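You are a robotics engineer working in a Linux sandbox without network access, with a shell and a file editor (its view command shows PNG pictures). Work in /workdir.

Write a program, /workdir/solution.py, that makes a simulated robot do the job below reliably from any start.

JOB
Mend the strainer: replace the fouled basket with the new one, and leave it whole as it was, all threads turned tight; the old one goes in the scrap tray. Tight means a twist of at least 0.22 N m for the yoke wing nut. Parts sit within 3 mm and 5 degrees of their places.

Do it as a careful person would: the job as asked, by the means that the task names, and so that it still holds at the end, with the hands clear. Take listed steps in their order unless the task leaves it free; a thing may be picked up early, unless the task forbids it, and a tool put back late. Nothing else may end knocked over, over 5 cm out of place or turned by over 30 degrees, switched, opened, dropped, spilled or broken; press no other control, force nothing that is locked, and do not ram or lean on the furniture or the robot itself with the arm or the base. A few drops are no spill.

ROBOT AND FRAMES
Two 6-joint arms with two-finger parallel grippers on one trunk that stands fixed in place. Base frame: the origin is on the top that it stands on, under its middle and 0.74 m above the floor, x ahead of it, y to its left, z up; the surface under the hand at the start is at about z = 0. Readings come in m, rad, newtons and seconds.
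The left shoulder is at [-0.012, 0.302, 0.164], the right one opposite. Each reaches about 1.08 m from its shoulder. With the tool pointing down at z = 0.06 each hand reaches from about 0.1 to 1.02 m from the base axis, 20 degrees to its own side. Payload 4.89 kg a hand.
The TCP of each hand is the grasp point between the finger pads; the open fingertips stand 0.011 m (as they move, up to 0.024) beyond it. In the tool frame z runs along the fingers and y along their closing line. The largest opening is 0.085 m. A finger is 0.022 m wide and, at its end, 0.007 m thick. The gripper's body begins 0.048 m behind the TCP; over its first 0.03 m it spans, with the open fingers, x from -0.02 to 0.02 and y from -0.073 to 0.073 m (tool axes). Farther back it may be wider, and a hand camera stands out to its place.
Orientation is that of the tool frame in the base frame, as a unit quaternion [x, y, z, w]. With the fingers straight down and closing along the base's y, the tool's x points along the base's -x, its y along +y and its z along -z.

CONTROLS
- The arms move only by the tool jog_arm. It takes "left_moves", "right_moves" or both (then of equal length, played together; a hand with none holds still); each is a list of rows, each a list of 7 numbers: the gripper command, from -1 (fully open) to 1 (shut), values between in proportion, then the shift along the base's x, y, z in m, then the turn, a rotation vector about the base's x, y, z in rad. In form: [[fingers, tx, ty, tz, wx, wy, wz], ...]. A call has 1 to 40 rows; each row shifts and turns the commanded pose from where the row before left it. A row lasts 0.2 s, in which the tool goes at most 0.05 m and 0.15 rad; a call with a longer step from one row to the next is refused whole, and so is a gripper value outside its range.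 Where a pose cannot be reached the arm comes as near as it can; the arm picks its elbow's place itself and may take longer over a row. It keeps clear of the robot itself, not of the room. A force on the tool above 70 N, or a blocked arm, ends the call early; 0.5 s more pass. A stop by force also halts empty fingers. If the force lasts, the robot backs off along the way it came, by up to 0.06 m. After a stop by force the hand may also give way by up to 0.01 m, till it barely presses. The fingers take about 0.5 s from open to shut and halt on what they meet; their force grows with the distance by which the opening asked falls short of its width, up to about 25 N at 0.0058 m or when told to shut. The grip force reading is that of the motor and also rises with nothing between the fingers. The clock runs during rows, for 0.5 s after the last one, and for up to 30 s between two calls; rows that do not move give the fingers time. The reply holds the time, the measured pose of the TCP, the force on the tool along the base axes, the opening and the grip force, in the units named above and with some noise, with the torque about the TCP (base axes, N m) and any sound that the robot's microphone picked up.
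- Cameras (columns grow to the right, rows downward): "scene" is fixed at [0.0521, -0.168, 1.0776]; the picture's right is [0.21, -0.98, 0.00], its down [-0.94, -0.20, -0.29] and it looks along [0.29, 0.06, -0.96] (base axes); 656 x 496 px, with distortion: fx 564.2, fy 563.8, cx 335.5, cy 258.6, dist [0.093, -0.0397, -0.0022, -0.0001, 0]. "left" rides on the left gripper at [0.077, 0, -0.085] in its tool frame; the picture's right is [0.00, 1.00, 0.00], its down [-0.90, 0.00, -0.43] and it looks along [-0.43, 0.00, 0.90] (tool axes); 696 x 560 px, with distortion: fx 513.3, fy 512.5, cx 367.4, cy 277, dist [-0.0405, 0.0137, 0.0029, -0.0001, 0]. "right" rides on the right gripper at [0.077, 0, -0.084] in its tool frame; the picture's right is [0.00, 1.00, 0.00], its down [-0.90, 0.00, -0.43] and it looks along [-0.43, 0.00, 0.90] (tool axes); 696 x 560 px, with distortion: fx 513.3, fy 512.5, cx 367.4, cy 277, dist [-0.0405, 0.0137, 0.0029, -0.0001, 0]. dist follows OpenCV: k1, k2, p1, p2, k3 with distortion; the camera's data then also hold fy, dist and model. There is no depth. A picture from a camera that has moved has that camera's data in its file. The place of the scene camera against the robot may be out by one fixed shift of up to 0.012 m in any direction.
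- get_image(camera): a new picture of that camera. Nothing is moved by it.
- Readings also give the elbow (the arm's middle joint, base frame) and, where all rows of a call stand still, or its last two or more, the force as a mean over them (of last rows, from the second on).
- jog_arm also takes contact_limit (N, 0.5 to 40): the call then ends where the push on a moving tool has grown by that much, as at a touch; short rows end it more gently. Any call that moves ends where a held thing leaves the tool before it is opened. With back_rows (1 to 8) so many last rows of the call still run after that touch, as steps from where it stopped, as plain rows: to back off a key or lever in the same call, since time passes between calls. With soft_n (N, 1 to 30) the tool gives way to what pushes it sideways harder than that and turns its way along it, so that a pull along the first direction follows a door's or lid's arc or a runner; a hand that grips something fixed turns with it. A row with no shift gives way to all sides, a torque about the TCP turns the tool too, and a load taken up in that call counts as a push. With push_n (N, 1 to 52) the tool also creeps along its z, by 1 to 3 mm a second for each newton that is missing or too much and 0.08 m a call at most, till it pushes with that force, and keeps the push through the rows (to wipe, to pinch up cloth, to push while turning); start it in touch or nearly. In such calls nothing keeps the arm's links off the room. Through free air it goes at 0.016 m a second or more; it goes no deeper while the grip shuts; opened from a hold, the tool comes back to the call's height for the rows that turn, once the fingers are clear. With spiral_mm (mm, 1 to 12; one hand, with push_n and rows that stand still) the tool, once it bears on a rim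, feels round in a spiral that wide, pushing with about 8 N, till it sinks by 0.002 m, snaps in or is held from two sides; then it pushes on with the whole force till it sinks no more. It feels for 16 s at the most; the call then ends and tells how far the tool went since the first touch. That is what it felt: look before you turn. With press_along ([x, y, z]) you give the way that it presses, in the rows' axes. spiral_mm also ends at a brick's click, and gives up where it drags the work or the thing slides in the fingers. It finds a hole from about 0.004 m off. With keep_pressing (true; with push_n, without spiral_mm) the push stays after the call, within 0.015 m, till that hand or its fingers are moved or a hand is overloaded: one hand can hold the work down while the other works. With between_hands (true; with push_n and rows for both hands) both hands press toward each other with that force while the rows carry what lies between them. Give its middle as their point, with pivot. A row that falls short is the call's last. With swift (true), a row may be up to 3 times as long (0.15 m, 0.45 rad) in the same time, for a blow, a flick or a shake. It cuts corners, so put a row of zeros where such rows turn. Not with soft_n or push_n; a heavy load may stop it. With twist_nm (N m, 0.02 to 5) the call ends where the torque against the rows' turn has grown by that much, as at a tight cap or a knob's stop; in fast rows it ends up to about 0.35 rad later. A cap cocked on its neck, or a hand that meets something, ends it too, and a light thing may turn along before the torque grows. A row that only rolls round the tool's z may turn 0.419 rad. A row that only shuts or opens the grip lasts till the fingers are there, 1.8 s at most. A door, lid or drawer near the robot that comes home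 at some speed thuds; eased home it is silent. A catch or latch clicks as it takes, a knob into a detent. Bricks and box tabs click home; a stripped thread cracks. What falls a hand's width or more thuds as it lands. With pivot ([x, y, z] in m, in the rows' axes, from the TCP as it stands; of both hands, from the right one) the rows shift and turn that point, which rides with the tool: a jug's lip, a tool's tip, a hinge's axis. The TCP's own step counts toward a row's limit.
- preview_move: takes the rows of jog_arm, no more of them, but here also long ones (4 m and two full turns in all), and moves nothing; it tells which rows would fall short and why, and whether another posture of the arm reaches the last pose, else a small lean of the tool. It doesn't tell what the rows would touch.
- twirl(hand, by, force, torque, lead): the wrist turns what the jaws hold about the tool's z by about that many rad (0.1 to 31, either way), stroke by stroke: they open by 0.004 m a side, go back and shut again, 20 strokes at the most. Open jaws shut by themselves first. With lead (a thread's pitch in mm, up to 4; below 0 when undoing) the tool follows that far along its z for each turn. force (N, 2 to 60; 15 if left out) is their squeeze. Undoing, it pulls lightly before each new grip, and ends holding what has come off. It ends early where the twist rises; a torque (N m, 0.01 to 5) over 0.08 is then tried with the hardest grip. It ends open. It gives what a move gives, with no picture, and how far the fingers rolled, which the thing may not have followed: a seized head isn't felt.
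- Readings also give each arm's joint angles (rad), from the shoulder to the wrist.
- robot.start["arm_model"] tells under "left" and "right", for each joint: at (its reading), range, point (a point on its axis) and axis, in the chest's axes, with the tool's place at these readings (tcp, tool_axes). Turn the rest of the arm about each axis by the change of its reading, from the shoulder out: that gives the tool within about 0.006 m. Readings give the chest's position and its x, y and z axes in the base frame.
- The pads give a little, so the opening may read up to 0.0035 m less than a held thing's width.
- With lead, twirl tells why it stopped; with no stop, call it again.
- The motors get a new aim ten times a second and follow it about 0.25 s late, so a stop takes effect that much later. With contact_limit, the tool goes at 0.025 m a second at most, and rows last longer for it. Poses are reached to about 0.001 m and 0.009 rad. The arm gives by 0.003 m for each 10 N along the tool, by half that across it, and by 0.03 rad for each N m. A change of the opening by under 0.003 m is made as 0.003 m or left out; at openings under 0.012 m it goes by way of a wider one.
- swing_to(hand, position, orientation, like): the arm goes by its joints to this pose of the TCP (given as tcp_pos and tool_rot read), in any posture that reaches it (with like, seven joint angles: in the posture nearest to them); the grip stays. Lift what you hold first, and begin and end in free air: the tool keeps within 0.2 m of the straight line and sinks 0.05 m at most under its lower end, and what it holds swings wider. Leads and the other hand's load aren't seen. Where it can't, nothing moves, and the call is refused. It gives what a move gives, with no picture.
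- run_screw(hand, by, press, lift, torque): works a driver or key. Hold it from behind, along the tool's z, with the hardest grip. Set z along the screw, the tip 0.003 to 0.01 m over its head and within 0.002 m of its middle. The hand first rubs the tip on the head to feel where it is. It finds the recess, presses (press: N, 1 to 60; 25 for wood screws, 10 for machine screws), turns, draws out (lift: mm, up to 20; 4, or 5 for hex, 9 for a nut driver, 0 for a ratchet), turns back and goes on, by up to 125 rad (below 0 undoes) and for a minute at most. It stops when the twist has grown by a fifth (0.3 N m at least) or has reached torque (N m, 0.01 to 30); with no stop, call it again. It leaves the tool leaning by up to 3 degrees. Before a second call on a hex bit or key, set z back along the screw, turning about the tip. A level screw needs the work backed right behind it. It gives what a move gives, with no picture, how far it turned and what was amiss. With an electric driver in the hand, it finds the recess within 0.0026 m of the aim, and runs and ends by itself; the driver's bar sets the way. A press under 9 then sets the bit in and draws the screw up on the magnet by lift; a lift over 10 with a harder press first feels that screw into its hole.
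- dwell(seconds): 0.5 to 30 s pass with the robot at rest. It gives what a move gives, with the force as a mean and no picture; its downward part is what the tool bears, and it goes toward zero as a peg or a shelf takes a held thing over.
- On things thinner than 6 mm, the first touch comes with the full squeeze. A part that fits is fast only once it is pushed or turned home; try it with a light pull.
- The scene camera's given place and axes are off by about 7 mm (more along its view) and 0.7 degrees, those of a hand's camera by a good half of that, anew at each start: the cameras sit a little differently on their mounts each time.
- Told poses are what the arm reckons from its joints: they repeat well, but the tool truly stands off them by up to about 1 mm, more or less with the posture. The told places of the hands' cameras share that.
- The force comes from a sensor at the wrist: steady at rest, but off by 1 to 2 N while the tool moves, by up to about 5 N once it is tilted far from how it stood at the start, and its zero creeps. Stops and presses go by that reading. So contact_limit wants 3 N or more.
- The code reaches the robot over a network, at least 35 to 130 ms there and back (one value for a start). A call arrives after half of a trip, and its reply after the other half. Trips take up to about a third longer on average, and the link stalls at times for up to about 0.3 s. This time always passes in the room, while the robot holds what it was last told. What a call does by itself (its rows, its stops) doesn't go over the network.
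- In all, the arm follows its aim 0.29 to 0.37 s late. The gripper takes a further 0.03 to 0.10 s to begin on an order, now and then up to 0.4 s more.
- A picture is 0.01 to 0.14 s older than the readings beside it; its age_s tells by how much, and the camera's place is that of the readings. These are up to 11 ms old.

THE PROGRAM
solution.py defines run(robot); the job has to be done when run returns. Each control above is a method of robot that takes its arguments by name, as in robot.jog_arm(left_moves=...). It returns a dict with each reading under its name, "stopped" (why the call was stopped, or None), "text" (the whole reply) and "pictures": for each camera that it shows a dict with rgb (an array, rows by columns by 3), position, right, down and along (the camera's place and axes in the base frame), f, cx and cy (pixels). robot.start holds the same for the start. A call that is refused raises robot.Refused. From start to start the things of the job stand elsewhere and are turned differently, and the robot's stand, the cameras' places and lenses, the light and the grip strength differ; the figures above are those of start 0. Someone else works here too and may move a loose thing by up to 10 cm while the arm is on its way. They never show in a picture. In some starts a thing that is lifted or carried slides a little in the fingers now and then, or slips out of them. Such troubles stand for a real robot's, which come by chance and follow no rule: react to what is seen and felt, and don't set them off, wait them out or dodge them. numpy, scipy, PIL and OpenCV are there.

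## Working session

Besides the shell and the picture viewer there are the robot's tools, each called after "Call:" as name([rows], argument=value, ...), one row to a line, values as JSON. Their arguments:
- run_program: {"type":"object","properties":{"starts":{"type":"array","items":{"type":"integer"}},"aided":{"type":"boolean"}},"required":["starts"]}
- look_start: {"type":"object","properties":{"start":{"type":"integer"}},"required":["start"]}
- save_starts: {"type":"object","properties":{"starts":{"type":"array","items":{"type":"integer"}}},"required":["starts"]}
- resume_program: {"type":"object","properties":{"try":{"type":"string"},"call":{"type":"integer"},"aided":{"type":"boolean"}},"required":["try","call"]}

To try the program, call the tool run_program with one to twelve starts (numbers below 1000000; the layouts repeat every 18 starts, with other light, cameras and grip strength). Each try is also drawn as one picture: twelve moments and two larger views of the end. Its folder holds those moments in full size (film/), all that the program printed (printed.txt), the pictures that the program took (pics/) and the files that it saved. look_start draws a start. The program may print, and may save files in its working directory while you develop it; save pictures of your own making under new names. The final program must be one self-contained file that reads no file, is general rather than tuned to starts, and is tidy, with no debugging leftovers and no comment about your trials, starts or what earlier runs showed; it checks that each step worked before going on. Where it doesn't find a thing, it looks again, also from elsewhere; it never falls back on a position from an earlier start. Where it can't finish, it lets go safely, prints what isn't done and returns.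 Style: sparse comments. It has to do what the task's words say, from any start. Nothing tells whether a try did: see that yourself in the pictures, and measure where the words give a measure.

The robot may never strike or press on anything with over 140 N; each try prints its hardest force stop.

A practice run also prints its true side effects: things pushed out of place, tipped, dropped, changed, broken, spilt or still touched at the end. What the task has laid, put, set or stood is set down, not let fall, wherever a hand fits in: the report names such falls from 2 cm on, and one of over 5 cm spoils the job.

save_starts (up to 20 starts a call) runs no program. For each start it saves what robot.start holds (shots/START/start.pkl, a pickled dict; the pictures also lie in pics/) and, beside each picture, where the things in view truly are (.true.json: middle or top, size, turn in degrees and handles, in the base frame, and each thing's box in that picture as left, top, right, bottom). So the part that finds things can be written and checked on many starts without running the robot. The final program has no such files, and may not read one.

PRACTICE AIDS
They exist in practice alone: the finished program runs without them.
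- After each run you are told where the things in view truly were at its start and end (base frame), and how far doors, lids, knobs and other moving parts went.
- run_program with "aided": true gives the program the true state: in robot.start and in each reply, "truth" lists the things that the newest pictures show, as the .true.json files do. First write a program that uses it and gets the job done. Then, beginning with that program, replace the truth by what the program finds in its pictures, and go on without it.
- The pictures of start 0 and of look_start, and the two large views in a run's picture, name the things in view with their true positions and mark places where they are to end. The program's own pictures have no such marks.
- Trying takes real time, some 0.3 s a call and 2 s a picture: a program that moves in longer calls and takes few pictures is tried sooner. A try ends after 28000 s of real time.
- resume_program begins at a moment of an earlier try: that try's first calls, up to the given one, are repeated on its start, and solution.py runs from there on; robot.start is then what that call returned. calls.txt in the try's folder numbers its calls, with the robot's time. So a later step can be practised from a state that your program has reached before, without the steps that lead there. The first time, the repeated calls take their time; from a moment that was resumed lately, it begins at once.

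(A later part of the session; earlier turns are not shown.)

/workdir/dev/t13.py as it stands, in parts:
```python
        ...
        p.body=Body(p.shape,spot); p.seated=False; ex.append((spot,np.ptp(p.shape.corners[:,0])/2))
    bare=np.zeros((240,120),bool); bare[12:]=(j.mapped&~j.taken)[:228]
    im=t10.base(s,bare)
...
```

```bash
cd /workdir && cat src/b_arm.py src/z_dev.py build.py dev/sub.py
```

```text
# ---------------------------------------------------------------- moving

WRIST = 0.242


class Trouble(Exception):
    """A step did not work out."""


def pointing(yaw, pitch=0.0):
    return turn(0, 0, yaw) @ turn(0, pitch, 0) @ DOWN


def yaw_and_lean(R):
    """Splits a tool orientation into a lean (rotation vector) and a turn about the vertical after it."""
    axis = np.cross(-UP, R[:, 2])
    lean = axis / (norm(axis) + 1e-12) * np.arctan2(norm(axis), -R[2, 2])
    yaw = heading((turn(-lean) @ R @ DOWN)[:, 0])
    return yaw, turn(0, 0, -yaw) @ lean


class Arm:
    """One arm. p and R are its measured pose, aim_p and aim_R the commanded one.

    least_swing is the angle of the first joint below which its housing would touch something."""

    def __init__(self, robot, side):
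        self.robot, self.side, self.now, self.grip = robot, side, robot.start, -1.0
        self.base = np.array(robot.start['arm_model'][side]['point'][0][:2])
        self.aim_p, self.aim_R = self.p, self.R
        self.least_swing = -PI

    def read(self, name):
        return np.array(self.now[f'{self.side}_{name}'])

    @property
    def p(self):
        return self.read('tcp_pos')

    @property
    def R(self):
        return Rot.from_quat(self.read('tool_rot')).as_matrix()

    @property
    def width(self):
        return float(self.read('width'))

    def swing(self, p, R=DOWN):
        """The first joint's angle at this tool pose."""
        out = (p - WRIST * R[:, 2])[..., :2] - self.base
        return heading(out) - np.arcsin(0.1333 / np.maximum(norm(out), 0.1333))

    def mind(self, points):
        """Sets least_swing for obstacles at these points."""
        out = points[:, :2] - self.base
        half = np.sqrt(np.maximum(0.062 ** 2 - (points[:, 2] - 0.164) ** 2, 0))
        near = (half > 0) & (norm(out) < np.hypot(0.217, half))
        angles = heading(out) + np.arcsin(half / np.maximum(norm(out), 0.062)) - PI / 2 + 0.06
        self.least_swing = max(angles[near], default=-PI)

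    def swung(self, p, R):
        """The pose, carried round the arm's base as far as least_swing asks."""
        out = p - WRIST * R[:, 2] - np.r_[self.base, 0]
        return p - out + turn(0, 0, max(0.0, self.least_swing - self.swing(p, R))) @ out, R

    def roll(self, p, R):
        """About the last joint's angle at this tool pose."""
        return wrap(self.swing(p, R) - yaw_and_lean(R)[0])

    def row(self, shift=(0, 0, 0), spin=(0, 0, 0)):
        return [float(x) for x in (self.grip, *shift, *spin)]

    def miss(self, pose):
        return np.hypot(norm(pose[0] - self.p), 0.1 * norm(rotvec(pose[1] @ self.R.T)))

    def send(self, rows, **options):
        """Plays the rows and tells why they were stopped, if they were."""
        for i in range(0, len(rows), 40):
            self.now = self.robot.jog_arm(**{f'{self.side}_moves': rows[i:i + 40]}, **options)
            path = [(self.aim_p, self.aim_R)]
            for step in np.repeat(rows[i:i + 40], 10, axis=0) / 10:
                path.append((path[-1][0] + step[1:4], turn(step[4:]) @ path[-1][1]))
            self.aim_p, self.aim_R = path[-1]
            stopped = self.now['stopped']
            if stopped:
                self.aim_p, self.aim_R = min(path, key=self.miss) if "row's line" in stopped else (self.p, self.R)
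                return stopped
        return None

    def rows(self, poses, step=0.045, angle=0.14):
        rows, p, R = [], self.aim_p, self.aim_R
        for next_p, next_R in poses:
            shift, spin = next_p - p, rotvec(next_R @ R.T)
            count = int(max(norm(shift) / step, norm(spin) / angle)) + 1
            rows += [self.row(shift / count, spin / count)] * count
            p, R = next_p, next_R
        return rows

    def route(self, p, R, height):
        """Poses to p by way of a height, round the arm's base and the trunk's pole, with the wrist's roll in range."""
        here = self.aim_p
        start, end = np.r_[here[:2], max(height, here[2])], np.r_[p[:2], max(height, p[2])]
        path = np.linspace(start, end, 200)
        for centre, radius in ((self.base, 0.24), (np.zeros(2), 0.21)):
            radius = min(radius, norm(start[:2] - centre), norm(end[:2] - centre))
            out = path[:, :2] - centre
            path[:, :2] = centre + out * np.maximum(1, radius / norm(out))[:, None]
        run = np.r_[0, np.cumsum(norm(np.diff(path, axis=0)) + 1e-9)]
        (yaw, lean), end_lean = yaw_and_lean(self.aim_R), yaw_and_lean(R)[1]
        joints = self.read('joint angles')
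        yaw = joints[0] - joints[6] + wrap(yaw - joints[0] + joints[6])
        end_yaw = self.swing(p, R) - self.roll(p, R)
        count = int(max(run[-1] / 0.043, np.hypot(end_yaw - yaw, norm(end_lean - lean)) / 0.135)) + 1
        between = [self.swung(np.array([np.interp(s * run[-1], run, c) for c in path.T]),
                              turn(0, 0, yaw + s * (end_yaw - yaw)) @ turn(lean + s * (end_lean - lean)) @ DOWN)
                   for s in np.arange(1, count) / count]
        return ([(start, self.aim_R)] * 2 * bool(start[2] > here[2] + 0.005) + between
                + [(end, R)] * 2 * bool(end[2] > p[2]) + [(p, R)])

    def reaches(self, poses):
        rows = self.rows(poses, step=1.0, angle=1.0)
        return 'every row is in reach' in self.robot.preview_move(**{f'{self.side}_moves': rows[:40]})['text']

    def move(self, *poses, step=0.045):
        """Goes through the poses in free air, and keeps the record of the commanded pose true."""
        stopped = self.send(self.rows(poses, step) + [self.row()])
        if stopped:
            raise Trouble(stopped)
        if self.miss((self.aim_p, self.aim_R)) > 0.004:
            self.aim_p, self.aim_R = self.p, self.R
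            raise Trouble('the arm fell short')
        self.aim_p = self.aim_p + (self.p - self.aim_p) * [0.15, 0.15, 0.5]
        self.aim_R = turn(rotvec(self.R @ self.aim_R.T) * [0.08, 0.08, 0.5]) @ self.aim_R

    def above(self, z):
        """The commanded pose at another height."""
        return np.r_[self.aim_p[:2], z], self.aim_R

    def feel(self, z, limit=4.0):
        """Goes straight up or down to a height, or until the tool touches something; tells whether it did."""
        return bool(self.send(self.rows([self.above(z)], step=0.004), contact_limit=limit))

    def open_to(self, width):
        self.grip = float(np.clip(1 - 2 * width / 0.085, -1, 1))
        return self.row()

    def spin(self, angle, rise=0.0, step=0.4):
        count = int(abs(angle) / step) + 1
        return [self.row((0, 0, rise / count), (0, 0, angle / count))] * count


# ================================================================ DEV
import pickle, functools, time, traceback
np.set_printoptions(precision=1, suppress=True, linewidth=200)
_LOG = open('log.txt', 'w', buffering=1)
_J = {}
def L(*a): print(f"[{_J['job'].arm.now['clock']:6.1f} c{_J['calls']}]", *a, file=_LOG)
def _b(b): return f"{b.p*1000} y{np.degrees(b.yaw):.1f} t{np.degrees(b.tilt):.1f} s{b.score:.2f}/{b.seen:.0f}"
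def _truth(name, b):
    key = {'wing nut': 'yoke wing nut', 'yoke': 'clamp yoke', 'lid': 'strainer lid', 'pot': 'strainer pot'}.get(name, name)
    T = [t for t in _J.get('truth') or [] if 'centre' in t and (t['name'] == key or (key == 'fouled basket' and 'basket' in t['name'] and 'new' not in t['name']))]
    if not T: return ''
    t = min(T, key=lambda t: norm(b.middle - t['centre']))
    return f" | err {(b.middle - t['centre'])*1000} a{np.degrees(wrap(b.yaw-np.radians(t['yaw']),PI)):.0f} tilt{t.get('tilt')}"
class _Robot:
    def __init__(s, r): s.r = r; s.start = r.start; s.Refused = r.Refused
    def jog_arm(s, **k):
        _J['calls'] += 1
        _J['jog'] = _J['calls']; o = s.r.jog_arm(**k); rows = k.get('right_moves')
        if rows:
            d = np.sum(rows, 0)
            print(f"   {_J['calls']} t{o['clock']:.1f} n{len(rows)} g{rows[-1][0]:.1f} d{d[1:4]*1000} w{d[4:]*57.3} {[(a,b) for a,b in k.items() if 'moves' not in a] or ''} -> p{np.array(o['right_tcp_pos'])*1000} F{np.array(o.get('right_mean force',o['right_contact_force']))} M{o['right_moment'][2]:.2f} w{o['right_width']*1000:.1f} j {o['right_joint angles'][0]:.2f} {o['right_joint angles'][6]:.2f}", (o['stopped'] or '')[:90], [x[:160] for x in o['text'].split('\n') if x and not x.startswith(('left','right','chest','clock','stopped'))] or '', file=_LOG)
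        return o
    def preview_move(s, **k):
        _J['calls'] += 1
        o = s.r.preview_move(**k)
        if 'every row' not in o['text']: L('preview', o['text'][:300].replace('\n', ' '))
        return o
    def get_image(s, **k):
        _J['calls'] += 1
        o = s.r.get_image(**k); _J['truth'] = o.get('truth'); _J['pic'] = o['pictures'][k['camera']]
        return o
def _wrap(name, after=None):
    f = getattr(Job, name)
    @functools.wraps(f)
    def g(self, *a, **k):
        if not after: L('>>', name, *[getattr(x, 'name', '') for x in a if isinstance(x, Part)])
        try: r = f(self, *a, **k)
        except Trouble as e:
            L('!!', name, e); raise
        if after: after(self, r, *a)
        return r
    setattr(Job, name, g)
def _looked(job, v):
    _J['n'] += 1; a = job.arm
    pickle.dump(dict(pic=_J['pic'], pos=a.p, quat=a.read('tool_rot'), width=a.width, truth=_J['truth'], error=job.camera.error, bias=job.camera.bias, table=job.camera.table), open(f"v{_J['n']:03d}.pkl", 'wb'))
    L('look', _J['n'])
_wrap('look', _looked)
_wrap('see_pot', lambda j, r, v: L('  pot', _b(j.pot), _truth('pot', j.pot), 'studs', [(f"{(s.p-j.pot.world([x*MM,0,0]))[:2]*1000}", round(float(s.score), 2)) for s, x in zip(j.studs, (58, -58))]))
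_wrap('see', lambda j, r, v, part, *a: L('  see', part.name, r, _b(part.body), _truth(part.name, part.body)))
_wrap('see_held', lambda j, r, v: L('  held', _b(j.held.body), 'rel', j.in_hand[0]*1000, np.degrees(rotvec(j.in_hand[1] @ DOWN)), _truth(j.held.name, j.held.body)))
_wrap('calibrate', lambda j, r, s: L('  camera', j.camera.error*1000, j.camera.bias*1000, *['\n      ' + _b(p.body) + _truth(p.name, p.body) for p in j.parts if p.body]))
_wrap('free_spot', lambda j, r, p: L('  spot', r*1000, 'room', j.room(r), 'least', round(j.arm.least_swing, 2)))
_wrap('see_tray', lambda j, r, v: L('  tray', r, _b(j.tray), _truth('scrap tray', j.tray)))
_wrap('choose_grasp', lambda j, r, p, c: L('  grasp', p.grip, r, 'least', round(j.arm.least_swing, 2)))
for _n in 'survey find seize lift set_down fit unscrew screw_down tighten leave let_go recover'.split(): _wrap(_n)
_attempt = Job.attempt
def _att(self, action, *parts):
    _J['step'] += 1
    L('== step', _J['step'], action.__name__, *[p.name for p in parts])
    if _J['step'] < FIRST: return
    if _J['step'] > LAST: raise Trouble('dev stop')
    d = dict(self.__dict__); d.pop('robot'); d.pop('arm')
    def enc(o):
        if isinstance(o, Body): return ('B', [k for k, v in globals().items() if v is o.shape and k.isupper()][0], o.p, o.R, o.play)
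        return o
    pickle.dump(dict(calls=_J['jog'], grip=self.arm.grip, aim=(self.arm.aim_p, self.arm.aim_R), bias=self.camera.bias, pot=enc(self.pot), tray=enc(self.tray), mapped=self.mapped, taken=self.taken, error=self.camera.error, table=self.camera.table, parts=[(enc(p.body), p.seated) for p in self.parts]), open(f"state{_J['step']:02d}.pk", 'wb'))
    return _attempt(self, action, *parts)
Job.attempt = _att
def run(robot):
    _J.update(calls=0, n=0, step=0)
    job = _J['job'] = Job(_Robot(robot))
    try:
        if STATE:
            import base64, zlib
            s = pickle.loads(zlib.decompress(base64.b64decode(STATE)))
            dec = lambda o: o and Body(globals()[o[1]], *o[2:])
            job.pot = dec(s['pot']); job.tray = dec(s['tray']); job.mapped, job.taken = s['mapped'], s['taken']; job.camera.error = s['error']; job.camera.table = s['table']; job.arm.grip = s['grip']; job.arm.aim_p, job.arm.aim_R = s['aim']; job.camera.bias = s['bias']; _J['calls'] = _J['jog'] = s['calls']
            job.place_pot(job.pot)
            for p, (b, seated) in zip(job.parts, s['parts']): p.body, p.seated = dec(b), seated
            Job.clear_start = lambda self: None
        job.run()
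    except Exception:
        traceback.print_exc(file=_LOG); raise
    L('end cpu', round(time.process_time()))
import sys, base64, zlib, pickle
# build.py final | build.py dev [LAST] [statefile]
src = ''.join(open(f'/workdir/src/{n}.py').read() for n in ('a_vision', 'b_arm', 'c_job'))
if sys.argv[1] == 'dev':
    last = int(sys.argv[2]) if len(sys.argv) > 2 else 99
    first, state = 0, ''
    if len(sys.argv) > 3:
        raw = open(sys.argv[3], 'rb').read(); first = int(sys.argv[3][-5:-3]); state = base64.b64encode(zlib.compress(raw)).decode()
        print('resume at call', pickle.loads(raw)['calls'])
    src += open('/workdir/src/z_dev.py').read() + f'\nFIRST, LAST, STATE = {first}, {last}, {state!r}\n'
    import os
    if os.path.exists('/workdir/src/zz_extra.py'): src += open('/workdir/src/zz_extra.py').read()
open('/workdir/solution.py', 'w').write(src)
compile(src, 'solution.py', 'exec')
def sub(f,a,b):
    f='/workdir/src/'+f+'.py'
    s=open(f).read(); assert s.count(a)==1,(s.count(a),a); open(f,'w').write(s.replace(a,b))
```

```bash
cd /workdir && cat src/a_vision.py
```

```text
"""Mends the strainer: opens it, swaps the basket, closes it and tightens both wing nuts.

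The right hand does the work. Every part is located by fitting its shape to the hand camera's pictures.
"""
from collections import namedtuple
from functools import cached_property

import cv2
import numpy as np
from scipy.spatial import ConvexHull
from scipy.spatial.transform import Rotation as Rot

MM = 0.001
PI = np.pi
UP = np.array([0.0, 0.0, 1.0])
DOWN = np.diag([-1.0, 1.0, -1.0])
TABLE, STEEL, BRONZE, BRASS, RED, GRIME = range(6)


def turn(*vector):
    return Rot.from_rotvec(np.ravel(vector)).as_matrix()


def rotvec(matrix):
    return Rot.from_matrix(matrix).as_rotvec()


def wrap(angle, period=2 * PI):
    return (angle + period / 2) % period - period / 2


def heading(vector):
    return np.arctan2(vector[..., 1], vector[..., 0])


def norm(vector):
    return np.linalg.norm(vector, axis=-1)


def spread(weights, count):
    """Indices drawn evenly in proportion to the weights."""
    total = np.cumsum(weights)
    return np.searchsorted(total, (np.arange(count) + 0.5) / count * total[-1])


# ---------------------------------------------------------------- shapes (mm)

def lathe(*profile, x=0.0, sides=48):
    a = np.arange(sides) * 2 * PI / sides
    return np.vstack([np.c_[x + r * np.cos(a), r * np.sin(a), np.full(sides, z)] for r, z in profile])


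def box(xs, ys, zs):
    return np.array([(x, y, z) for x in xs for y in ys for z in zs], float)


class Shape:
    """Convex solids, as (colour, corners), with points sampled on their edges and faces.

    rings are further edges (x, radius, z, facing up or down); hidden solids only block the view."""

    def __init__(self, solids=(), rings=(), hidden=(), step=2.0):
        self.solids = solids
        edges, planes, skin, colours = [], [], [np.zeros((0, 3))], []
        rng = np.random.default_rng(0)
        for i, (colour, corners) in enumerate([*solids, *((None, h) for h in hidden)]):
            hull = ConvexHull(corners)
            planes.append(np.unique(hull.equations.round(5), axis=0) * [1, 1, 1, MM])
            normals = hull.equations[:, :3]
            for face, corner in np.argwhere(hull.neighbors > np.arange(len(normals))[:, None]):
                pair = normals[[face, hull.neighbors[face, corner]]]
                if i < len(solids) and pair[0] @ pair[1] < 0.9999:
                    edges.append([*corners[np.delete(hull.simplices[face], corner)], *pair])
            if colour is not None:
                faces = corners[hull.simplices]
                area = norm(np.cross(faces[:, 1] - faces[:, 0], faces[:, 2] - faces[:, 0]))
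                faces = faces[spread(area, int(hull.area / (3 * step) ** 2) + 1)]
                skin.append((faces * rng.dirichlet([1, 1, 1], len(faces))[..., None]).sum(1))
                colours += [colour] * len(faces)
        for x, radius, z, facing in rings:
            ring = lathe((radius, z), x=x)
            edges += [[a, b, facing * UP, facing * UP] for a, b in zip(ring, np.roll(ring, 1, 0))]
        self.corners = np.vstack([*(corners for _, corners in solids), *hidden]) * MM
        self.middle = (self.corners.min(0) + self.corners.max(0)) / 2
        self.planes = np.vstack(planes)
        self.first_plane = np.cumsum([0] + [len(p) for p in planes[:-1]])
        self.skin, self.colours = np.vstack(skin) * MM, np.array(colours, int)
        a, b, n1, n2 = np.reshape(edges, (-1, 4, 3)).transpose(1, 0, 2)
        length = norm(b - a)
        count = np.maximum(1, np.round(length / step)).astype(int)
        edge = np.repeat(np.arange(len(a)), count)
        along = (np.arange(len(edge)) - (np.cumsum(count) - count)[edge] + 0.5) / count[edge]
        self.points = (a[edge] + (b - a)[edge] * along[:, None]) * MM
        self.strokes = ((b - a) / count[:, None])[edge] * MM
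        self.faces = np.stack([n1[edge], n2[edge]])
        bend = (n1 * n2).sum(1)
        self.sharp = ((bend < 0.9) | (bend > 0.9999))[edge]

    def blocks(self, eye, points):
        """Which rays from the eye to the points pass through the shape, in its own frame."""
        start = self.planes[:, :3] @ eye + self.planes[:, 3] + 0.15 * MM
        slope = (points - eye) @ self.planes[:, :3].T + 1e-12
        t = -start / slope
        enter = np.maximum.reduceat(np.where(slope < 0, t, 0), self.first_plane, axis=1)
        leave = np.minimum.reduceat(np.where(slope > 0, t, 1), self.first_plane, axis=1)
        return (enter < np.minimum(leave, 1)).any(1)


class Body:
    """A shape at a pose. play: how far a fit may shift (m) and turn (rad) it along its own axes."""

    def __init__(self, shape, p, R=np.eye(3), play=np.zeros(6)):
        self.shape, self.p, self.R, self.play = shape, np.array(p, float), np.array(R), np.array(play, float)
        self.score = self.seen = 0.0

    @property
    def yaw(self):
        return heading(self.R[:, 0])

    @property
    def middle(self):
        return self.world(self.shape.middle)

    @property
    def tilt(self):
        return np.arccos(np.clip(self.R[2, 2], -1, 1))

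    def world(self, points):
        return np.asarray(points) @ self.R.T + self.p

    def local(self, points):
        return (np.asarray(points) - self.p) @ self.R

    def moved(self, shift=0.0, spin=np.eye(3)):
        """A copy, turned about its middle and shifted."""
        R = spin @ self.R
        return Body(self.shape, self.middle + shift - R @ self.shape.middle, R, self.play)


STUD_X, STUD_TOP = 58, 188
WING = np.array([(x, y, z) for y in (-2.3, 2.3)
                 for x, z in ((7, 1.5), (19.3, 10.4), (20.8, 19), (18.1, 23), (12.5, 23), (7, 12))])
NUT = Shape([(BRASS, lathe((9, 0), (9, 11.7))), (BRASS, WING), (BRASS, WING * [-1, 1, 1])],
            [(0, 4.4, 11.7, 1), (0, 4.4, 0, -1)], step=1.0)
YOKE = Shape([(STEEL, box((-72, 72), (-11, 11), (0, 11.8)))],
             [(x, 5.1, z, facing) for x in (-STUD_X, STUD_X) for z, facing in ((11.8, 1), (0, -1))], step=1.5)
LID = Shape([(BRONZE, lathe((44, 6), (44, 12.5))), (BRONZE, lathe((24, 35), (24, 38.5), (22.6, 40)))],
            hidden=[lathe((22, 12), (22, 35), sides=16), lathe((30.5, 0), (30.5, 6), sides=16)])
TAB = box((-13, 13), (-3.6, 3.6), (90, 120.7))
BASKET = Shape([(STEEL, lathe((28.3, 0), (28.3, 85))), (STEEL, lathe((28.8, 85), (28.8, 90))), (STEEL, TAB),
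                (None, box((-26, 26), (-4, 4), (88, 90)))], [(0, 26, 90, 1)])
FOULED = Shape([(colour and GRIME, corners) for colour, corners in BASKET.solids], [(0, 26, 90, 1)])
STUD = Shape([(None, lathe((4, 159), (4, STUD_TOP - 1), (3.1, STUD_TOP), sides=24))], step=1.0)
POT = Shape([(None, box((-100, 100), (-65, 65), (0, 12))), (BRONZE, lathe((50, 12), (50, 20.5))),
             (BRONZE, lathe((44.2, 113.5), (44.2, 124.6)))]
            + [(None, corners + [x, 0, 0]) for x in (-STUD_X, STUD_X)
               for corners in (STUD.solids[0][1], lathe((7, 110), (7, 159), sides=24))],
            [(0, 32, 124.6, 1)],
            [lathe((37, 20), (37, 114), sides=16), box((-85, 85), (-13, 13), (45, 110))], step=3.0)
BORE = Shape(hidden=[box((32, 44), (-12, 12), (20, 124.6)) @ turn(0, 0, a) for a in np.arange(12) * PI / 6])
TRAY = Shape([(RED, box((-85, 85), (-75, 75), (0, 30)))], step=4.0)
STRAINER = Shape([*POT.solids, *((colour, corners + [x, 0, z]) for shape, x, z in (
    (LID, 0, 119), (YOKE, 0, 159), (NUT, STUD_X, 171), (NUT, -STUD_X, 171)) for colour, corners in shape.solids)],
    hidden=[lathe((37, 20), (37, 114), sides=16)], step=3.0)


def fingertip(width):
    """How far the fingers reach beyond the TCP at this opening."""
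    return np.interp(width, [0.020, 0.042, 0.060, 0.085], [0.0245, 0.0227, 0.0195, 0.011])


def fingers(width):
    y, tip = width / 2 / MM, fingertip(width) / MM
    finger = [box((-11.5, 11.5), (y - 0.3, y + 8.5), (tip - 39, tip + 0.5)),
              np.vstack([box((-10, 10), (y + 7, y + 13), [tip - 5]),
                         box((-16, 16), (y + 5, y + 22), (tip - 38, tip - 60))]),
              np.vstack([box((-21, 21), (y + 4, y + 22), [tip - 42]),
                         box((-21, 21), (y / 2 + 4, y / 2 + 55), [-65])])]
    return Shape(hidden=[corners * [1, side, 1] for corners in finger for side in (1, -1)])


# ---------------------------------------------------------------- seeing

class Camera:
    """What is learnt about the hand camera: the error of its told place, and the table's colour in it.

    error rides with the camera; bias is fixed in the base frame."""

    def __init__(self):
        self.error, self.bias = np.zeros(6), np.zeros(3)
        self.table = None


class View:
    def __init__(self, picture, camera, hand):
        self.camera, self.hand, self.rgb = camera, hand, picture['rgb']
        self.told_p = np.array(picture['position'])
        self.told_R = turn(rotvec(np.column_stack([picture[axis] for axis in ('right', 'down', 'along')])))
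        self.focal = np.array([picture['f'], picture.get('fy', picture['f'])])
        self.centre = np.array([picture['cx'], picture['cy']])
        self.dist = np.array(picture.get('dist', np.zeros(5)), float)
        self.size = np.array(self.rgb.shape[1::-1])
        r, g, b = cv2.split(self.rgb.astype(np.float32) * np.float32(120 / max(np.median(self.rgb), 20)))
        layers = [cv2.GaussianBlur(c, (0, 0), blur) for c, blur in (((r + g + b) / 3, 0.7), (r - b, 1), (r - g, 1))]
        self.gradient = [cv2.merge([cv2.Scharr(c, cv2.CV_32F, dx, 1 - dx, scale=1 / 32) for c in layers])
                         for dx in (1, 0)]
        r, g, b = cv2.split(np.log(cv2.GaussianBlur(self.rgb.astype(np.float32), (0, 0), 1.5) + 6))
        self.chroma = np.dstack([r - b, r - g])

    @property
    def p(self):
        return self.told_p - self.camera.bias + self.told_R @ self.camera.error[:3]

    @property
    def R(self):
        return self.told_R @ turn(self.camera.error[3:])

    @cached_property
    def colours(self):
        """One mask for each of the named colours, judged against the table's."""
        warm, red = np.moveaxis(self.chroma - self.camera.table, 2, 0)
        return np.stack([(abs(warm) < 0.13) & (abs(red) < 0.06),
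                         (warm < -0.09) & (warm > -0.55),
                         (warm > 0.25) & (red > 0.28 * warm) & (red < 0.65 * warm),
                         (warm > 0.3) & (red < 0.4 * warm),
                         (red > 0.35) & (red > 0.8 * warm),
                         (warm > -0.3) & (red < 0.4) & (self.rgb.mean(2) < 0.65 * np.median(self.rgb))])

    @cached_property
    def clutter(self):
        """Where the picture does not look like bare table."""
        edge = np.hypot(*(gradient[..., 0] for gradient in self.gradient)) > 8
        return cv2.blur((edge | ~self.colours[TABLE]).astype(np.float32), (13, 13)) > 0.35

    @cached_property
    def lines(self):
        """For eight directions, whether an edge with that normal runs near each pixel."""
        maps = []
        for a in np.arange(8) * PI / 8:
            strength, aligned = across(*self.gradient, np.float32(np.cos(a)), np.float32(np.sin(a)))
            maps.append(cv2.dilate(clearness(strength, aligned), np.ones((5, 5))))
        return np.stack([cv2.blur(maps[i] * (1 - 0.6 * maps[i - 4]), (5, 5)) for i in range(8)])

    def project(self, points):
        c = (points - self.p) @ self.R
        x, y = np.moveaxis(np.clip(c[..., :2] / np.maximum(c[..., 2:], 0.01), -1.2, 1.2), -1, 0)
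        k1, k2, p1, p2, k3 = self.dist
        r2 = x * x + y * y
        radial = 1 + r2 * (k1 + r2 * (k2 + r2 * k3))
        return self.centre + self.focal * np.stack([x * radial + 2 * p1 * x * y + p2 * (r2 + 2 * x * x),
                                                    y * radial + 2 * p2 * x * y + p1 * (r2 + 2 * y * y)], -1)

    def inside(self, pixels):
        return ((pixels > 4) & (pixels < self.size - 5)).all(-1)

    def sample(self, maps, layers, pixels, outside=0.0):
        x, y = np.moveaxis(np.clip(pixels + 0.5, 0, self.size - 1).astype(int), -1, 0)
        return np.where(self.inside(pixels), maps[layers, y, x], outside)

    def visible(self, points, bodies):
        """Indices of the points that none of the bodies hides."""
        index = np.arange(len(points))
        for body in bodies:
            index = index[~body.shape.blocks(body.local(self.p), body.local(points[index]))]
        return index

    def edges(self, body, others):
        """The body's unhidden edge points: own coordinates, pixel, normal in the picture, length in pixels."""
        shape = body.shape
        front = ((body.local(self.p) - shape.points) * shape.faces).sum(2) > 0
        index = np.flatnonzero((front[0] != front[1]) | (shape.sharp & front[0]))
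        index = index[self.visible(body.world(shape.points[index]), {body, *others})]
        points = shape.points[index]
        pixels = self.project(body.world(points))
        stroke = self.project(body.world(points + shape.strokes[index])) - pixels
        length = norm(stroke) + 1e-9
        return points, pixels, stroke[:, ::-1] * [1, -1] / length[:, None], length

    def match(self, pixels, normals, reach):
        """Offset along each normal to the picture's edges near it, and how sure that is."""
        t = np.arange(-int(2.5 * reach + 2), int(2.5 * reach + 2) + 1)
        at = (pixels[:, None] + normals[:, None] * t[:, None]).astype(np.float32)
        strength, aligned = across(*(cv2.remap(g, at, None, cv2.INTER_CUBIC) for g in self.gradient),
                                   normals[:, :1, None], normals[:, 1:, None])
        left, mid, right = strength[:, :-2], strength[:, 1:-1], strength[:, 2:]
        peak = (mid > left) & (mid >= right)
        offset = t[1:-1] + 0.5 * peak * (left - right) / np.minimum(left - 2 * mid + right, -1e-6)
        weight = peak * clearness(mid, aligned[:, 1:-1]) * np.exp(-0.5 * (offset / reach) ** 2)
        return (weight * offset).sum(1) / (weight.sum(1) + 1e-6), weight.max(1)

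    def tint(self, body, others=()):
        """The share of the body's visible surface that has the right colour."""
        points = body.world(body.shape.skin)
        index = self.visible(points, {body, self.hand, *others})
        pixels = self.project(points[index])
        return self.sample(self.colours, body.shape.colours[index], pixels).sum() / (self.inside(pixels).sum() + 2)


def across(gx, gy, nx, ny):
    """The colour gradient along a normal, and the share of the whole gradient that this is."""
    square = ((gx * nx + gy * ny) ** 2).sum(-1)
    return np.sqrt(square), square / ((gx * gx + gy * gy).sum(-1) + 1e-6)


def clearness(strength, aligned):
    return strength ** 2 / (strength ** 2 + 16) * aligned ** 4


def refine(views, bodies, others=(), reach=5.0, camera_play=np.zeros(6)):
    """Fits the bodies, and with camera_play the camera's error, to the edges in the views."""
    camera = views[0].camera
    play = np.concatenate([*(body.play for body in bodies), camera_play])
    free = np.flatnonzero(play)
    moved = np.zeros(len(play))
    for width in [*np.geomspace(reach, 1, 7), 1, 1]:
        H, g = np.zeros((len(play), len(play))), np.zeros(len(play))
        for i, body in enumerate(bodies):
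            found = body.seen = 0.0
            for view in views:
                edges = view.edges(body, [view.hand, *bodies, *others])
                points, pixels, normals, length = (e[view.inside(edges[1])] for e in edges)
                if len(points) < 3:
                    continue
                offset, sure = view.match(pixels, normals, width)
                c = (body.world(points) - view.p) @ view.R
                pull = normals * view.focal / c[:, 2:]
                pull = np.c_[pull, -(pull * c[:, :2]).sum(1) / c[:, 2]]
                own = pull @ view.R.T @ body.R
                J = np.zeros((len(points), len(play)))
                J[:, 6 * i:6 * i + 6] = np.c_[own, np.cross(points, own)]
                J[:, -6:] = -np.c_[pull, np.cross(c, pull)]
                weight = sure * length / (10 * width ** 2)
                H += J.T @ (J * weight[:, None])
                g += J.T @ (weight * offset)
                found, body.seen = found + sure @ length, body.seen + length.sum()
            body.score = found / (body.seen + 40)
        step = np.zeros(len(play))
        step[free] = np.linalg.solve(H[np.ix_(free, free)] + np.diag(play[free] ** -2),
                                     g[free] - moved[free] / play[free] ** 2)
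        moved += step
        camera.error = camera.error + step[-6:]
        for body, change in zip(bodies, step.reshape(-1, 6)):
            body.p, body.R = body.world(change[:3]), body.R @ turn(change[3:])


def search(view, guess, radius, sweep, axis=UP, others=()):
    """The body's best fit within a radius of the guess, across the axis, and turned by up to sweep about it."""
    shape = guess.shape
    pixel = max(view.p[2] - guess.middle[2], 0.08) / view.focal[0]
    plane = np.linalg.svd([axis])[2][1:]
    ticks = np.arange(-int(radius / pixel / 4), int(radius / pixel / 4) + 1) * 4 * pixel
    grid = np.stack(np.meshgrid(ticks, ticks), -1).reshape(-1, 2)
    if radius > 0.03:
        mask = cv2.dilate(view.colours[np.unique(shape.colours)].any(0).astype(np.uint8), np.ones((13, 13)))
        grid = grid[view.sample(mask[None], 0, view.project(guess.middle + grid @ plane)) > 0]
        grid = grid[view.visible(guess.middle + grid @ plane, [view.hand])]
    arm = norm((guess.world(shape.corners) - guess.middle) @ plane.T).max()
    spins = np.linspace(-sweep, sweep, int(2 * sweep * arm / pixel / 7) + 1)
    tiles = np.round(grid / 0.06)
    hits = []
    for tile in np.unique(tiles, axis=0):
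        shifts = grid[(tiles == tile).all(1)]
        centre = shifts.mean(0)
        for group in np.array_split(spins, int(sweep / 0.15) + 1):
            if not len(group):
                continue
            body = guess.moved(centre @ plane, turn(axis * group.mean()))
            points, _, normals, length = view.edges(body, others)
            skin = view.visible(body.world(shape.skin), [body, *others])
            if len(points) < 10 or len(skin) < 3:
                continue
            edge, skin = spread(length, 90), skin[spread(np.ones(len(skin)), 30)]
            points = np.vstack([points[edge], shape.skin[skin]])
            strokes = np.c_[-normals[edge, 1], normals[edge, 0]]
            for spin in group:
                body = guess.moved(centre @ plane, turn(axis * spin))
                at, *nudged = view.project(body.world(points) + np.vstack([np.zeros(3), plane * MM])[:, None])
                pixels = at + np.tensordot(shifts - centre, (nudged - at) / MM, 1)
                roll = (spin - group.mean()) * (axis @ view.R[:, 2])
                bins = np.round((heading(strokes) + PI / 2 + roll) * 8 / PI).astype(int) % 8
                score = (view.sample(view.lines, bins, pixels[:, :90], 0.15).mean(1)
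                         * view.sample(view.colours, shape.colours[skin], pixels[:, 90:], 0.4).mean(1))
                hits.append((score.max(), *shifts[score.argmax()], spin))
    hits = np.array(sorted(hits, reverse=True)).reshape(-1, 4)
    fits = []
    while len(hits) and len(fits) < 4:
        body = guess.moved(hits[0, 1:3] @ plane, turn(axis * hits[0, 3]))
        refine([view], [body], others, reach=4)
        body.score *= min(1.0, view.tint(body, others) / 0.7)
        fits.append(body)
        hits = hits[norm((hits[:, 1:] - hits[0, 1:]) * [1, 1, arm]) > 16 * pixel]
    return max(fits, key=lambda body: body.score * body.seen ** 0.25, default=guess.moved())
```

```bash
cd /workdir && sed -i 's/bare=np.zeros((240,120),bool); bare\[12:\]=(j.mapped&~j.taken)\[:228\]/bare=np.zeros((241,120),bool); bare[12:]=(j.mapped\&~j.taken)[:229]/' dev/t13.py && python3 dev/t13.py 2>&1 | tail -20
```

```text
Traceback (most recent call last):
  File "/workdir/dev/t13.py", line 4, in <module>
    import t10
  File "/workdir/dev/t10.py", line 2, in <module>
    L=pickle.load(open('layouts.pkl','rb'))
                  ~~~~^^^^^^^^^^^^^^^^^^^^
FileNotFoundError: [Errno 2] No such file or directory: 'layouts.pkl'
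```

```bash
cd /workdir/dev && python3 t13.py 2>&1 | tail -20
```

```text
1: -0.91/0.076 -0.91/0.076 -0.91/0.110 -0.91/0.081 -3.14/0.079
2: -0.36/0.075 -0.36/0.076 -0.39/0.108 -0.39/0.070 -0.39/0.070
3: 0.02/0.075 0.02/0.160 -0.12/0.100 -0.12/0.067 -0.12/0.065
4: -3.14/0.075 -3.14/0.076 -3.14/0.110 -3.14/0.166 -3.14/0.077
5: -3.14/0.099 -3.14/0.081 -3.14/0.109 -3.14/0.084 -3.14/0.078
6: -0.88/0.077 -0.88/0.080 -0.88/0.110 -0.88/0.079 -3.14/0.201
7: -0.90/0.076 -0.90/0.075 -0.90/0.110 -0.90/0.081 -3.14/0.076
8: 0.02/0.091 0.02/0.083 0.00/0.109 0.00/0.082 0.00/0.076
9: -1.32/0.077 -1.32/0.106 -1.32/0.115 -1.32/0.079 -3.14/0.075
10: -0.64/0.076 -0.64/0.075 -0.64/0.096 -0.64/0.082 -3.14/0.204
11: -0.19/0.115 -0.19/0.076 -0.33/0.110 -0.33/0.085 -0.33/0.080
12: 0.11/0.076 0.11/0.076 0.06/0.096 0.06/0.070 0.06/0.067
13: -3.14/0.077 -3.14/0.090 -3.14/0.109 -3.14/0.117 -3.14/0.085
14: -3.14/0.075 -3.14/0.082 -3.14/0.115 -3.14/0.170 -3.14/0.201
15: -0.94/0.076 -0.94/0.075 -0.94/0.125 -0.94/0.085 -3.14/0.202
16: -3.14/0.082 -3.14/0.075 -3.14/0.210 -3.14/0.080 -3.14/0.066
17: -0.52/0.076 -0.52/0.078 -0.52/0.114 -0.52/0.110 -3.14/0.185
```

View /workdir/pics/a.png

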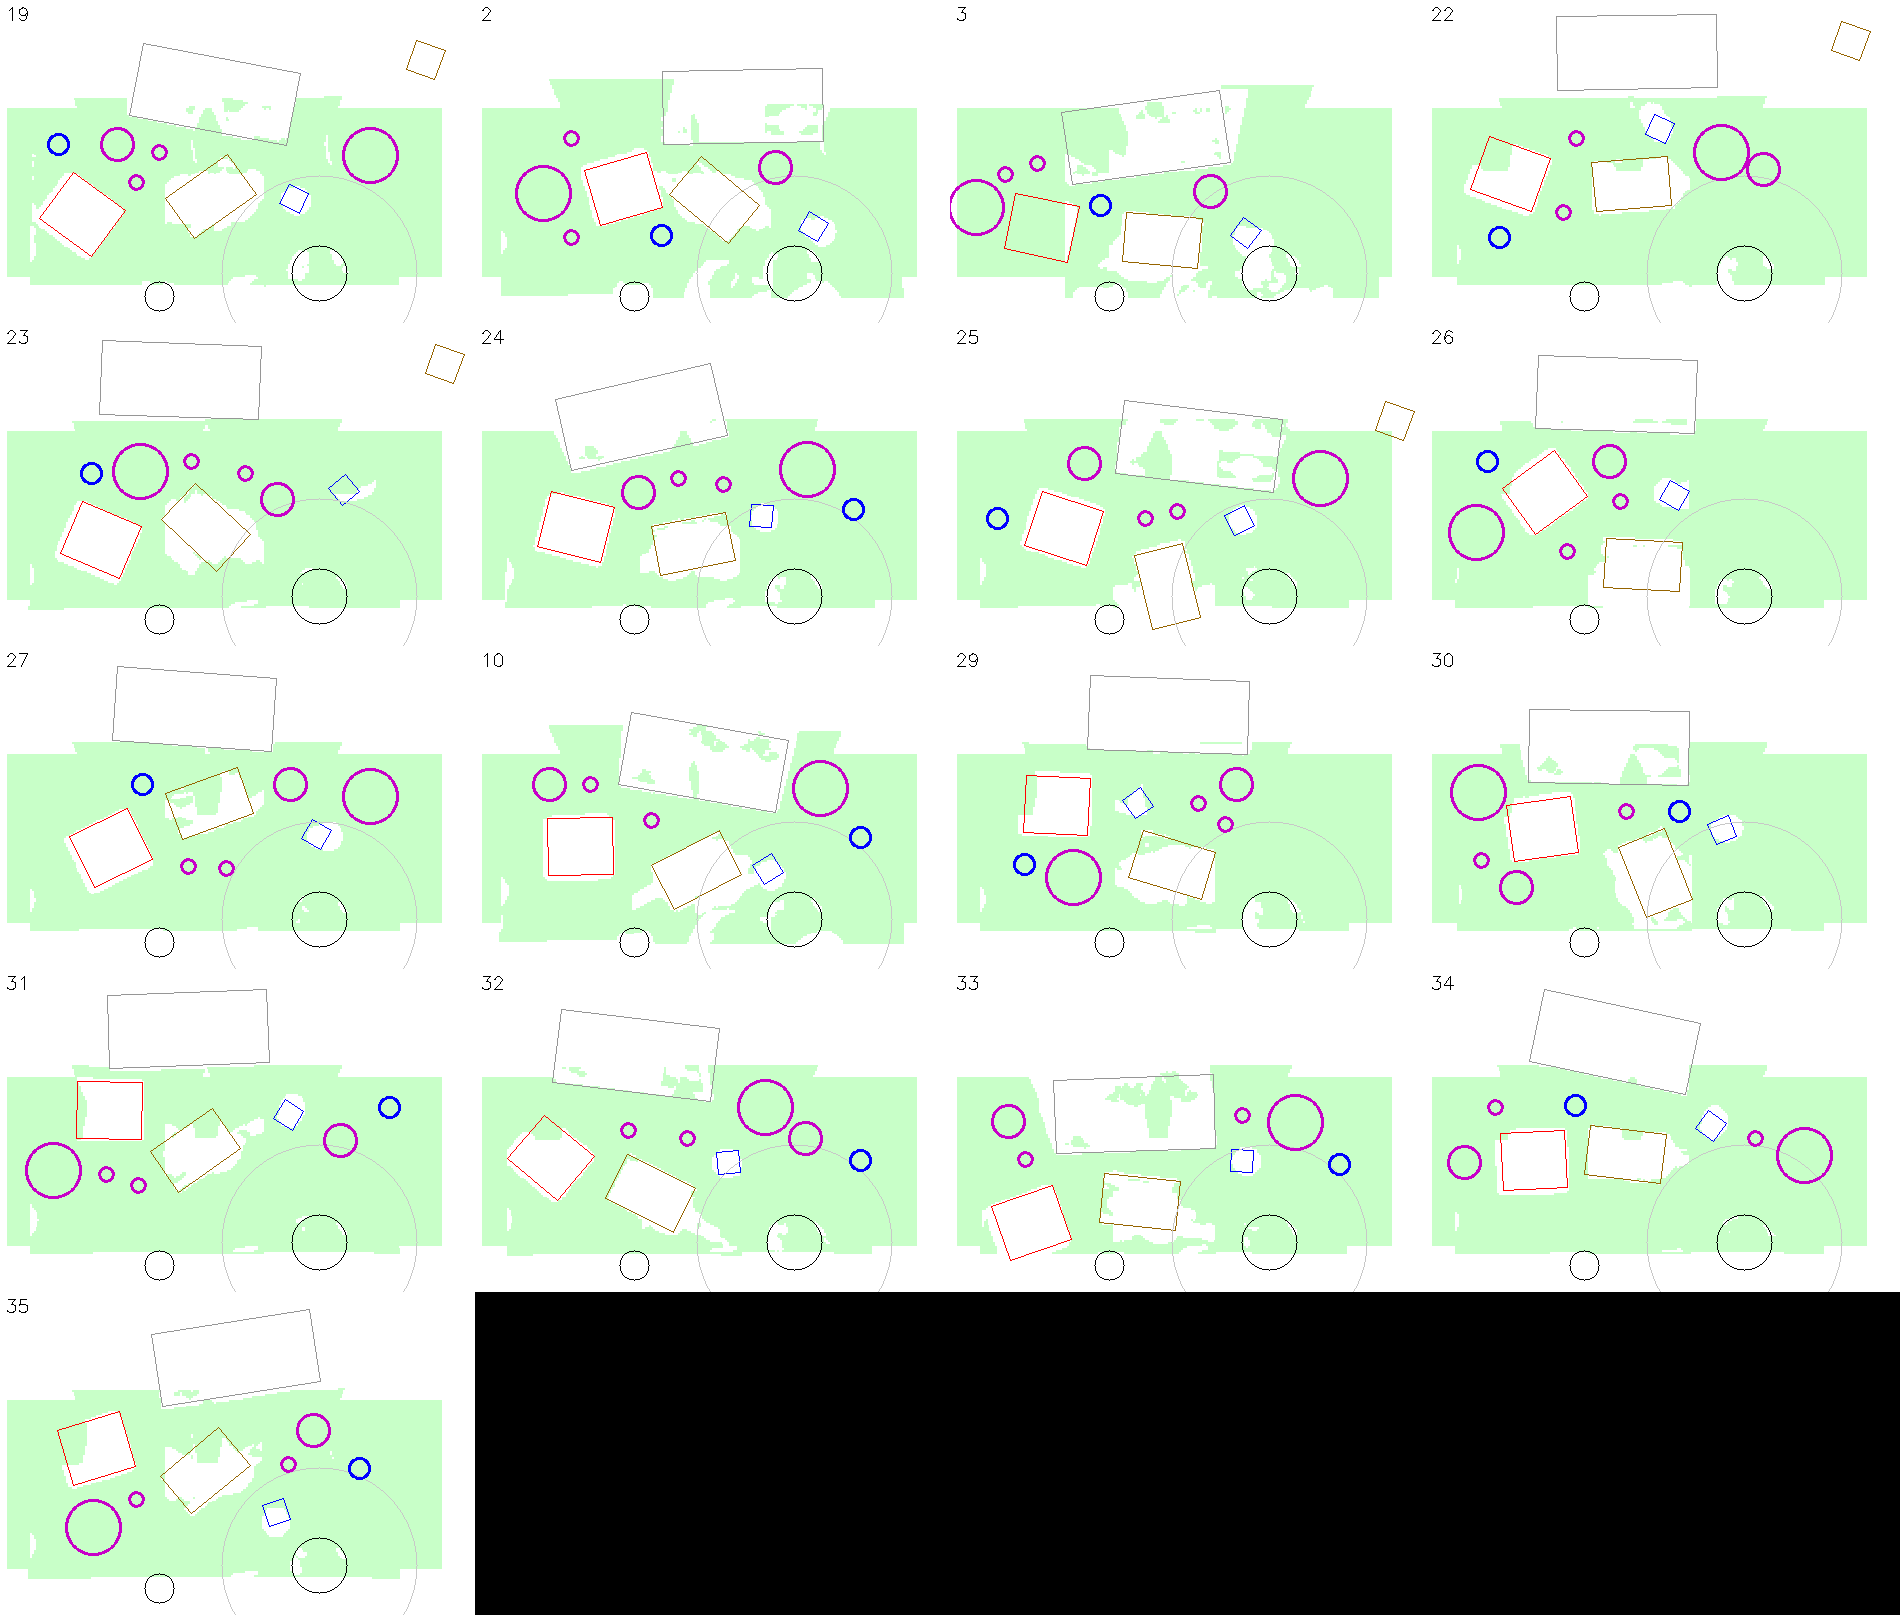

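```bash
cd /workdir && python3 build.py dev && nproc
```

```text
2
```

Call:
run_program(starts=[48,44,39,38], aided=true)

```text
start 48: the program ran to its end; ended at 426 s after 186 calls; force stops 0; side effects: none; picture: runs/020_start48/film.png
truly, at the start (base frame, m): strainer pot middle [0.182, -0.187, 0.094], turned -158.0 degrees; new basket middle [0.295, -0.362, 0.061], turned 22.0 degrees; strainer lid middle [0.182, -0.186, 0.139], turned -158.0 degrees; clamp yoke middle [0.181, -0.188, 0.165], turned -158.0 degrees; yoke wing nut middle [0.235, -0.165, 0.183], turned -158.0 degrees; yoke wing nut middle [0.128, -0.209, 0.183], turned -158.0 degrees; scrap tray top [0.299, 0.111, 0.004], turned -82.0 degrees; leaflet middle [0.514, -0.064, 0.133], turned -91.0 degrees; scrap tray middle [0.299, 0.111, 0.015], turned -82.0 degrees
truly, at the end (base frame, m): strainer pot middle [0.181, -0.187, 0.094], turned -158.0 degrees; new basket middle [0.295, -0.362, 0.061], turned 22.0 degrees; strainer lid middle [0.182, -0.186, 0.139], turned -158.0 degrees; clamp yoke middle [0.148, -0.045, 0.011], turned -148.0 degrees; yoke wing nut middle [0.335, -0.09, 0.012], turned -60.0 degrees; yoke wing nut middle [0.131, 0.024, 0.012], turned 163.0 degrees; scrap tray top [0.299, 0.111, 0.004], turned -82.0 degrees; leaflet middle [0.514, -0.064, 0.133], turned -91.0 degrees; scrap tray middle [0.299, 0.111, 0.015], turned -82.0 degrees
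remove: the place for the wing nut is out of reach
remove: stopped in row 8 (right hand): the held thing left the tool; the commanded pose is now the measured one
remove: the yoke is not where it was
remove: the yoke has moved
remove: the yoke has moved
remove: the fingers missed the yoke
remove: the fingers missed the yoke
Not done: take off the yoke; take off the lid; put the fouled basket in the tray; put on the new basket; put on the lid; put on the yoke; put on the wing nut; put on the wing nut; tighten the wing nut; tighten the wing nut; check that the fouled basket is in the tray

start 44: the program ran to its end; ended at 687 s after 383 calls; force stops 0; side effects: none; picture: runs/020_start44/film.png
truly, at the start (base frame, m): strainer pot middle [0.144, -0.154, 0.094], turned -93.0 degrees; new basket middle [0.325, -0.236, 0.061], turned -120.0 degrees; strainer lid middle [0.145, -0.153, 0.139], turned -93.0 degrees; clamp yoke middle [0.143, -0.155, 0.165], turned -93.0 degrees; yoke wing nut middle [0.147, -0.096, 0.183], turned -93.0 degrees; yoke wing nut middle [0.141, -0.212, 0.183], turned -94.0 degrees; scrap tray top [0.334, 0.104, 0.004], turned -54.0 degrees; leaflet middle [0.592, -0.084, 0.133], turned -92.0 degrees; scrap tray middle [0.334, 0.104, 0.015], turned -54.0 degrees
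truly, at the end (base frame, m): strainer pot middle [0.144, -0.154, 0.094], turned -93.0 degrees; strainer lid middle [0.144, -0.154, 0.139], turned -93.0 degrees; clamp yoke middle [0.145, -0.153, 0.165], turned -93.0 degrees; yoke wing nut middle [0.147, -0.096, 0.183], turned -58.0 degrees; yoke wing nut middle [0.141, -0.212, 0.183], turned 121.0 degrees; fouled basket middle [0.339, 0.109, 0.065], turned -120.0 degrees; scrap tray middle [0.334, 0.104, 0.015], turned -54.0 degrees; leaflet middle [0.592, -0.084, 0.133], turned -92.0 degrees
remove: the place for the yoke is out of reach

start 39: the program ran to its end; ended at 168 s after 80 calls; force stops 0; side effects: none; picture: runs/020_start39/film.png
truly, at the start (base frame, m): strainer pot middle [0.148, -0.138, 0.094], turned -95.0 degrees; strainer lid middle [0.148, -0.138, 0.139], turned -95.0 degrees; clamp yoke middle [0.148, -0.138, 0.165], turned -95.0 degrees; yoke wing nut middle [0.154, -0.081, 0.183], turned -95.0 degrees; yoke wing nut middle [0.143, -0.196, 0.183], turned -95.0 degrees; scrap tray top [0.181, 0.179, 0.004], turned -102.0 degrees; leaflet middle [0.418, -0.096, 0.133], turned -82.0 degrees; scrap tray middle [0.181, 0.179, 0.015], turned -102.0 degrees
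truly, at the end (base frame, m): strainer pot middle [0.149, -0.138, 0.094], turned -95.0 degrees; new basket middle [0.167, -0.358, 0.061], turned -127.0 degrees; strainer lid middle [0.149, -0.138, 0.139], turned -95.0 degrees; clamp yoke middle [0.149, -0.138, 0.165], turned -95.0 degrees; yoke wing nut middle [0.41, 0.226, 0.012], turned 35.0 degrees; scrap tray top [0.181, 0.179, 0.004], turned -102.0 degrees; scrap tray middle [0.181, 0.179, 0.015], turned -102.0 degrees; leaflet middle [0.415, -0.1, 0.133], turned -82.0 degrees
remove: stopped in row 4 (right hand): the arm was blocked (forearm on something outside); the commanded pose is now the measured one
remove: stopped in row 4 (right hand): the arm was blocked (forearm on something outside); the commanded pose is now the measured one
remove: stopped in row 5 (right hand): the held thing left the tool; the commanded pose is now the measured one
remove: stopped in row 10 (right hand): the arm was blocked (forearm on something outside); the commanded pose is now the measured one
remove: stopped in row 2 (right hand): the arm was blocked (forearm on something outside); the commanded pose is now the measured one
remove: stopped in row 2 (right hand): the arm was blocked; the commanded pose is now the measured one
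Not done: take off the wing nut; take off the wing nut; take off the yoke; take off the lid; put the fouled basket in the tray; put on the new basket; put on the lid; put on the yoke; put on the wing nut; put on the wing nut; tighten the wing nut; tighten the wing nut; check that the fouled basket is in the tray

start 38: the program ran to its end; ended at 379 s after 255 calls; force stops 0; side effects: none; picture: runs/020_start38/film.png
truly, at the start (base frame, m): strainer pot middle [0.254, -0.211, 0.094], turned -130.0 degrees; new basket middle [0.183, -0.471, 0.061], turned -31.0 degrees; strainer lid middle [0.254, -0.211, 0.139], turned -130.0 degrees; clamp yoke middle [0.254, -0.211, 0.165], turned -130.0 degrees; yoke wing nut middle [0.291, -0.166, 0.183], turned -130.0 degrees; yoke wing nut middle [0.217, -0.256, 0.183], turned -130.0 degrees; leaflet middle [0.5, -0.285, 0.133], turned -89.0 degrees
truly, at the end (base frame, m): strainer pot middle [0.254, -0.211, 0.094], turned -130.0 degrees; new basket middle [0.183, -0.471, 0.061], turned -31.0 degrees; strainer lid middle [0.154, -0.056, 0.02], turned -149.0 degrees; clamp yoke middle [0.445, 0.055, 0.006], turned -90.0 degrees; yoke wing nut middle [0.415, 0.16, 0.012], turned 90.0 degrees; yoke wing nut middle [0.334, -0.365, 0.012], turned 0.0 degrees; fouled basket middle [0.288, 0.034, 0.065], turned -120.0 degrees; leaflet middle [0.5, -0.285, 0.133], turned -89.0 degrees
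remove: the place for the wing nut is out of reach
remove: the place for the yoke is out of reach
remove: the place for the yoke is out of reach
remove: the place for the lid is out of reach
install: the arm fell short
install: the new basket is out of reach
install: the new basket is out of reach
install: the new basket is out of reach
install: the new basket is out of reach
install: the new basket is out of reach
Not done: put on the new basket; put on the lid; put on the yoke; put on the wing nut; put on the wing nut; tighten the wing nut; tighten the wing nut; check that the fouled basket is in the tray
```

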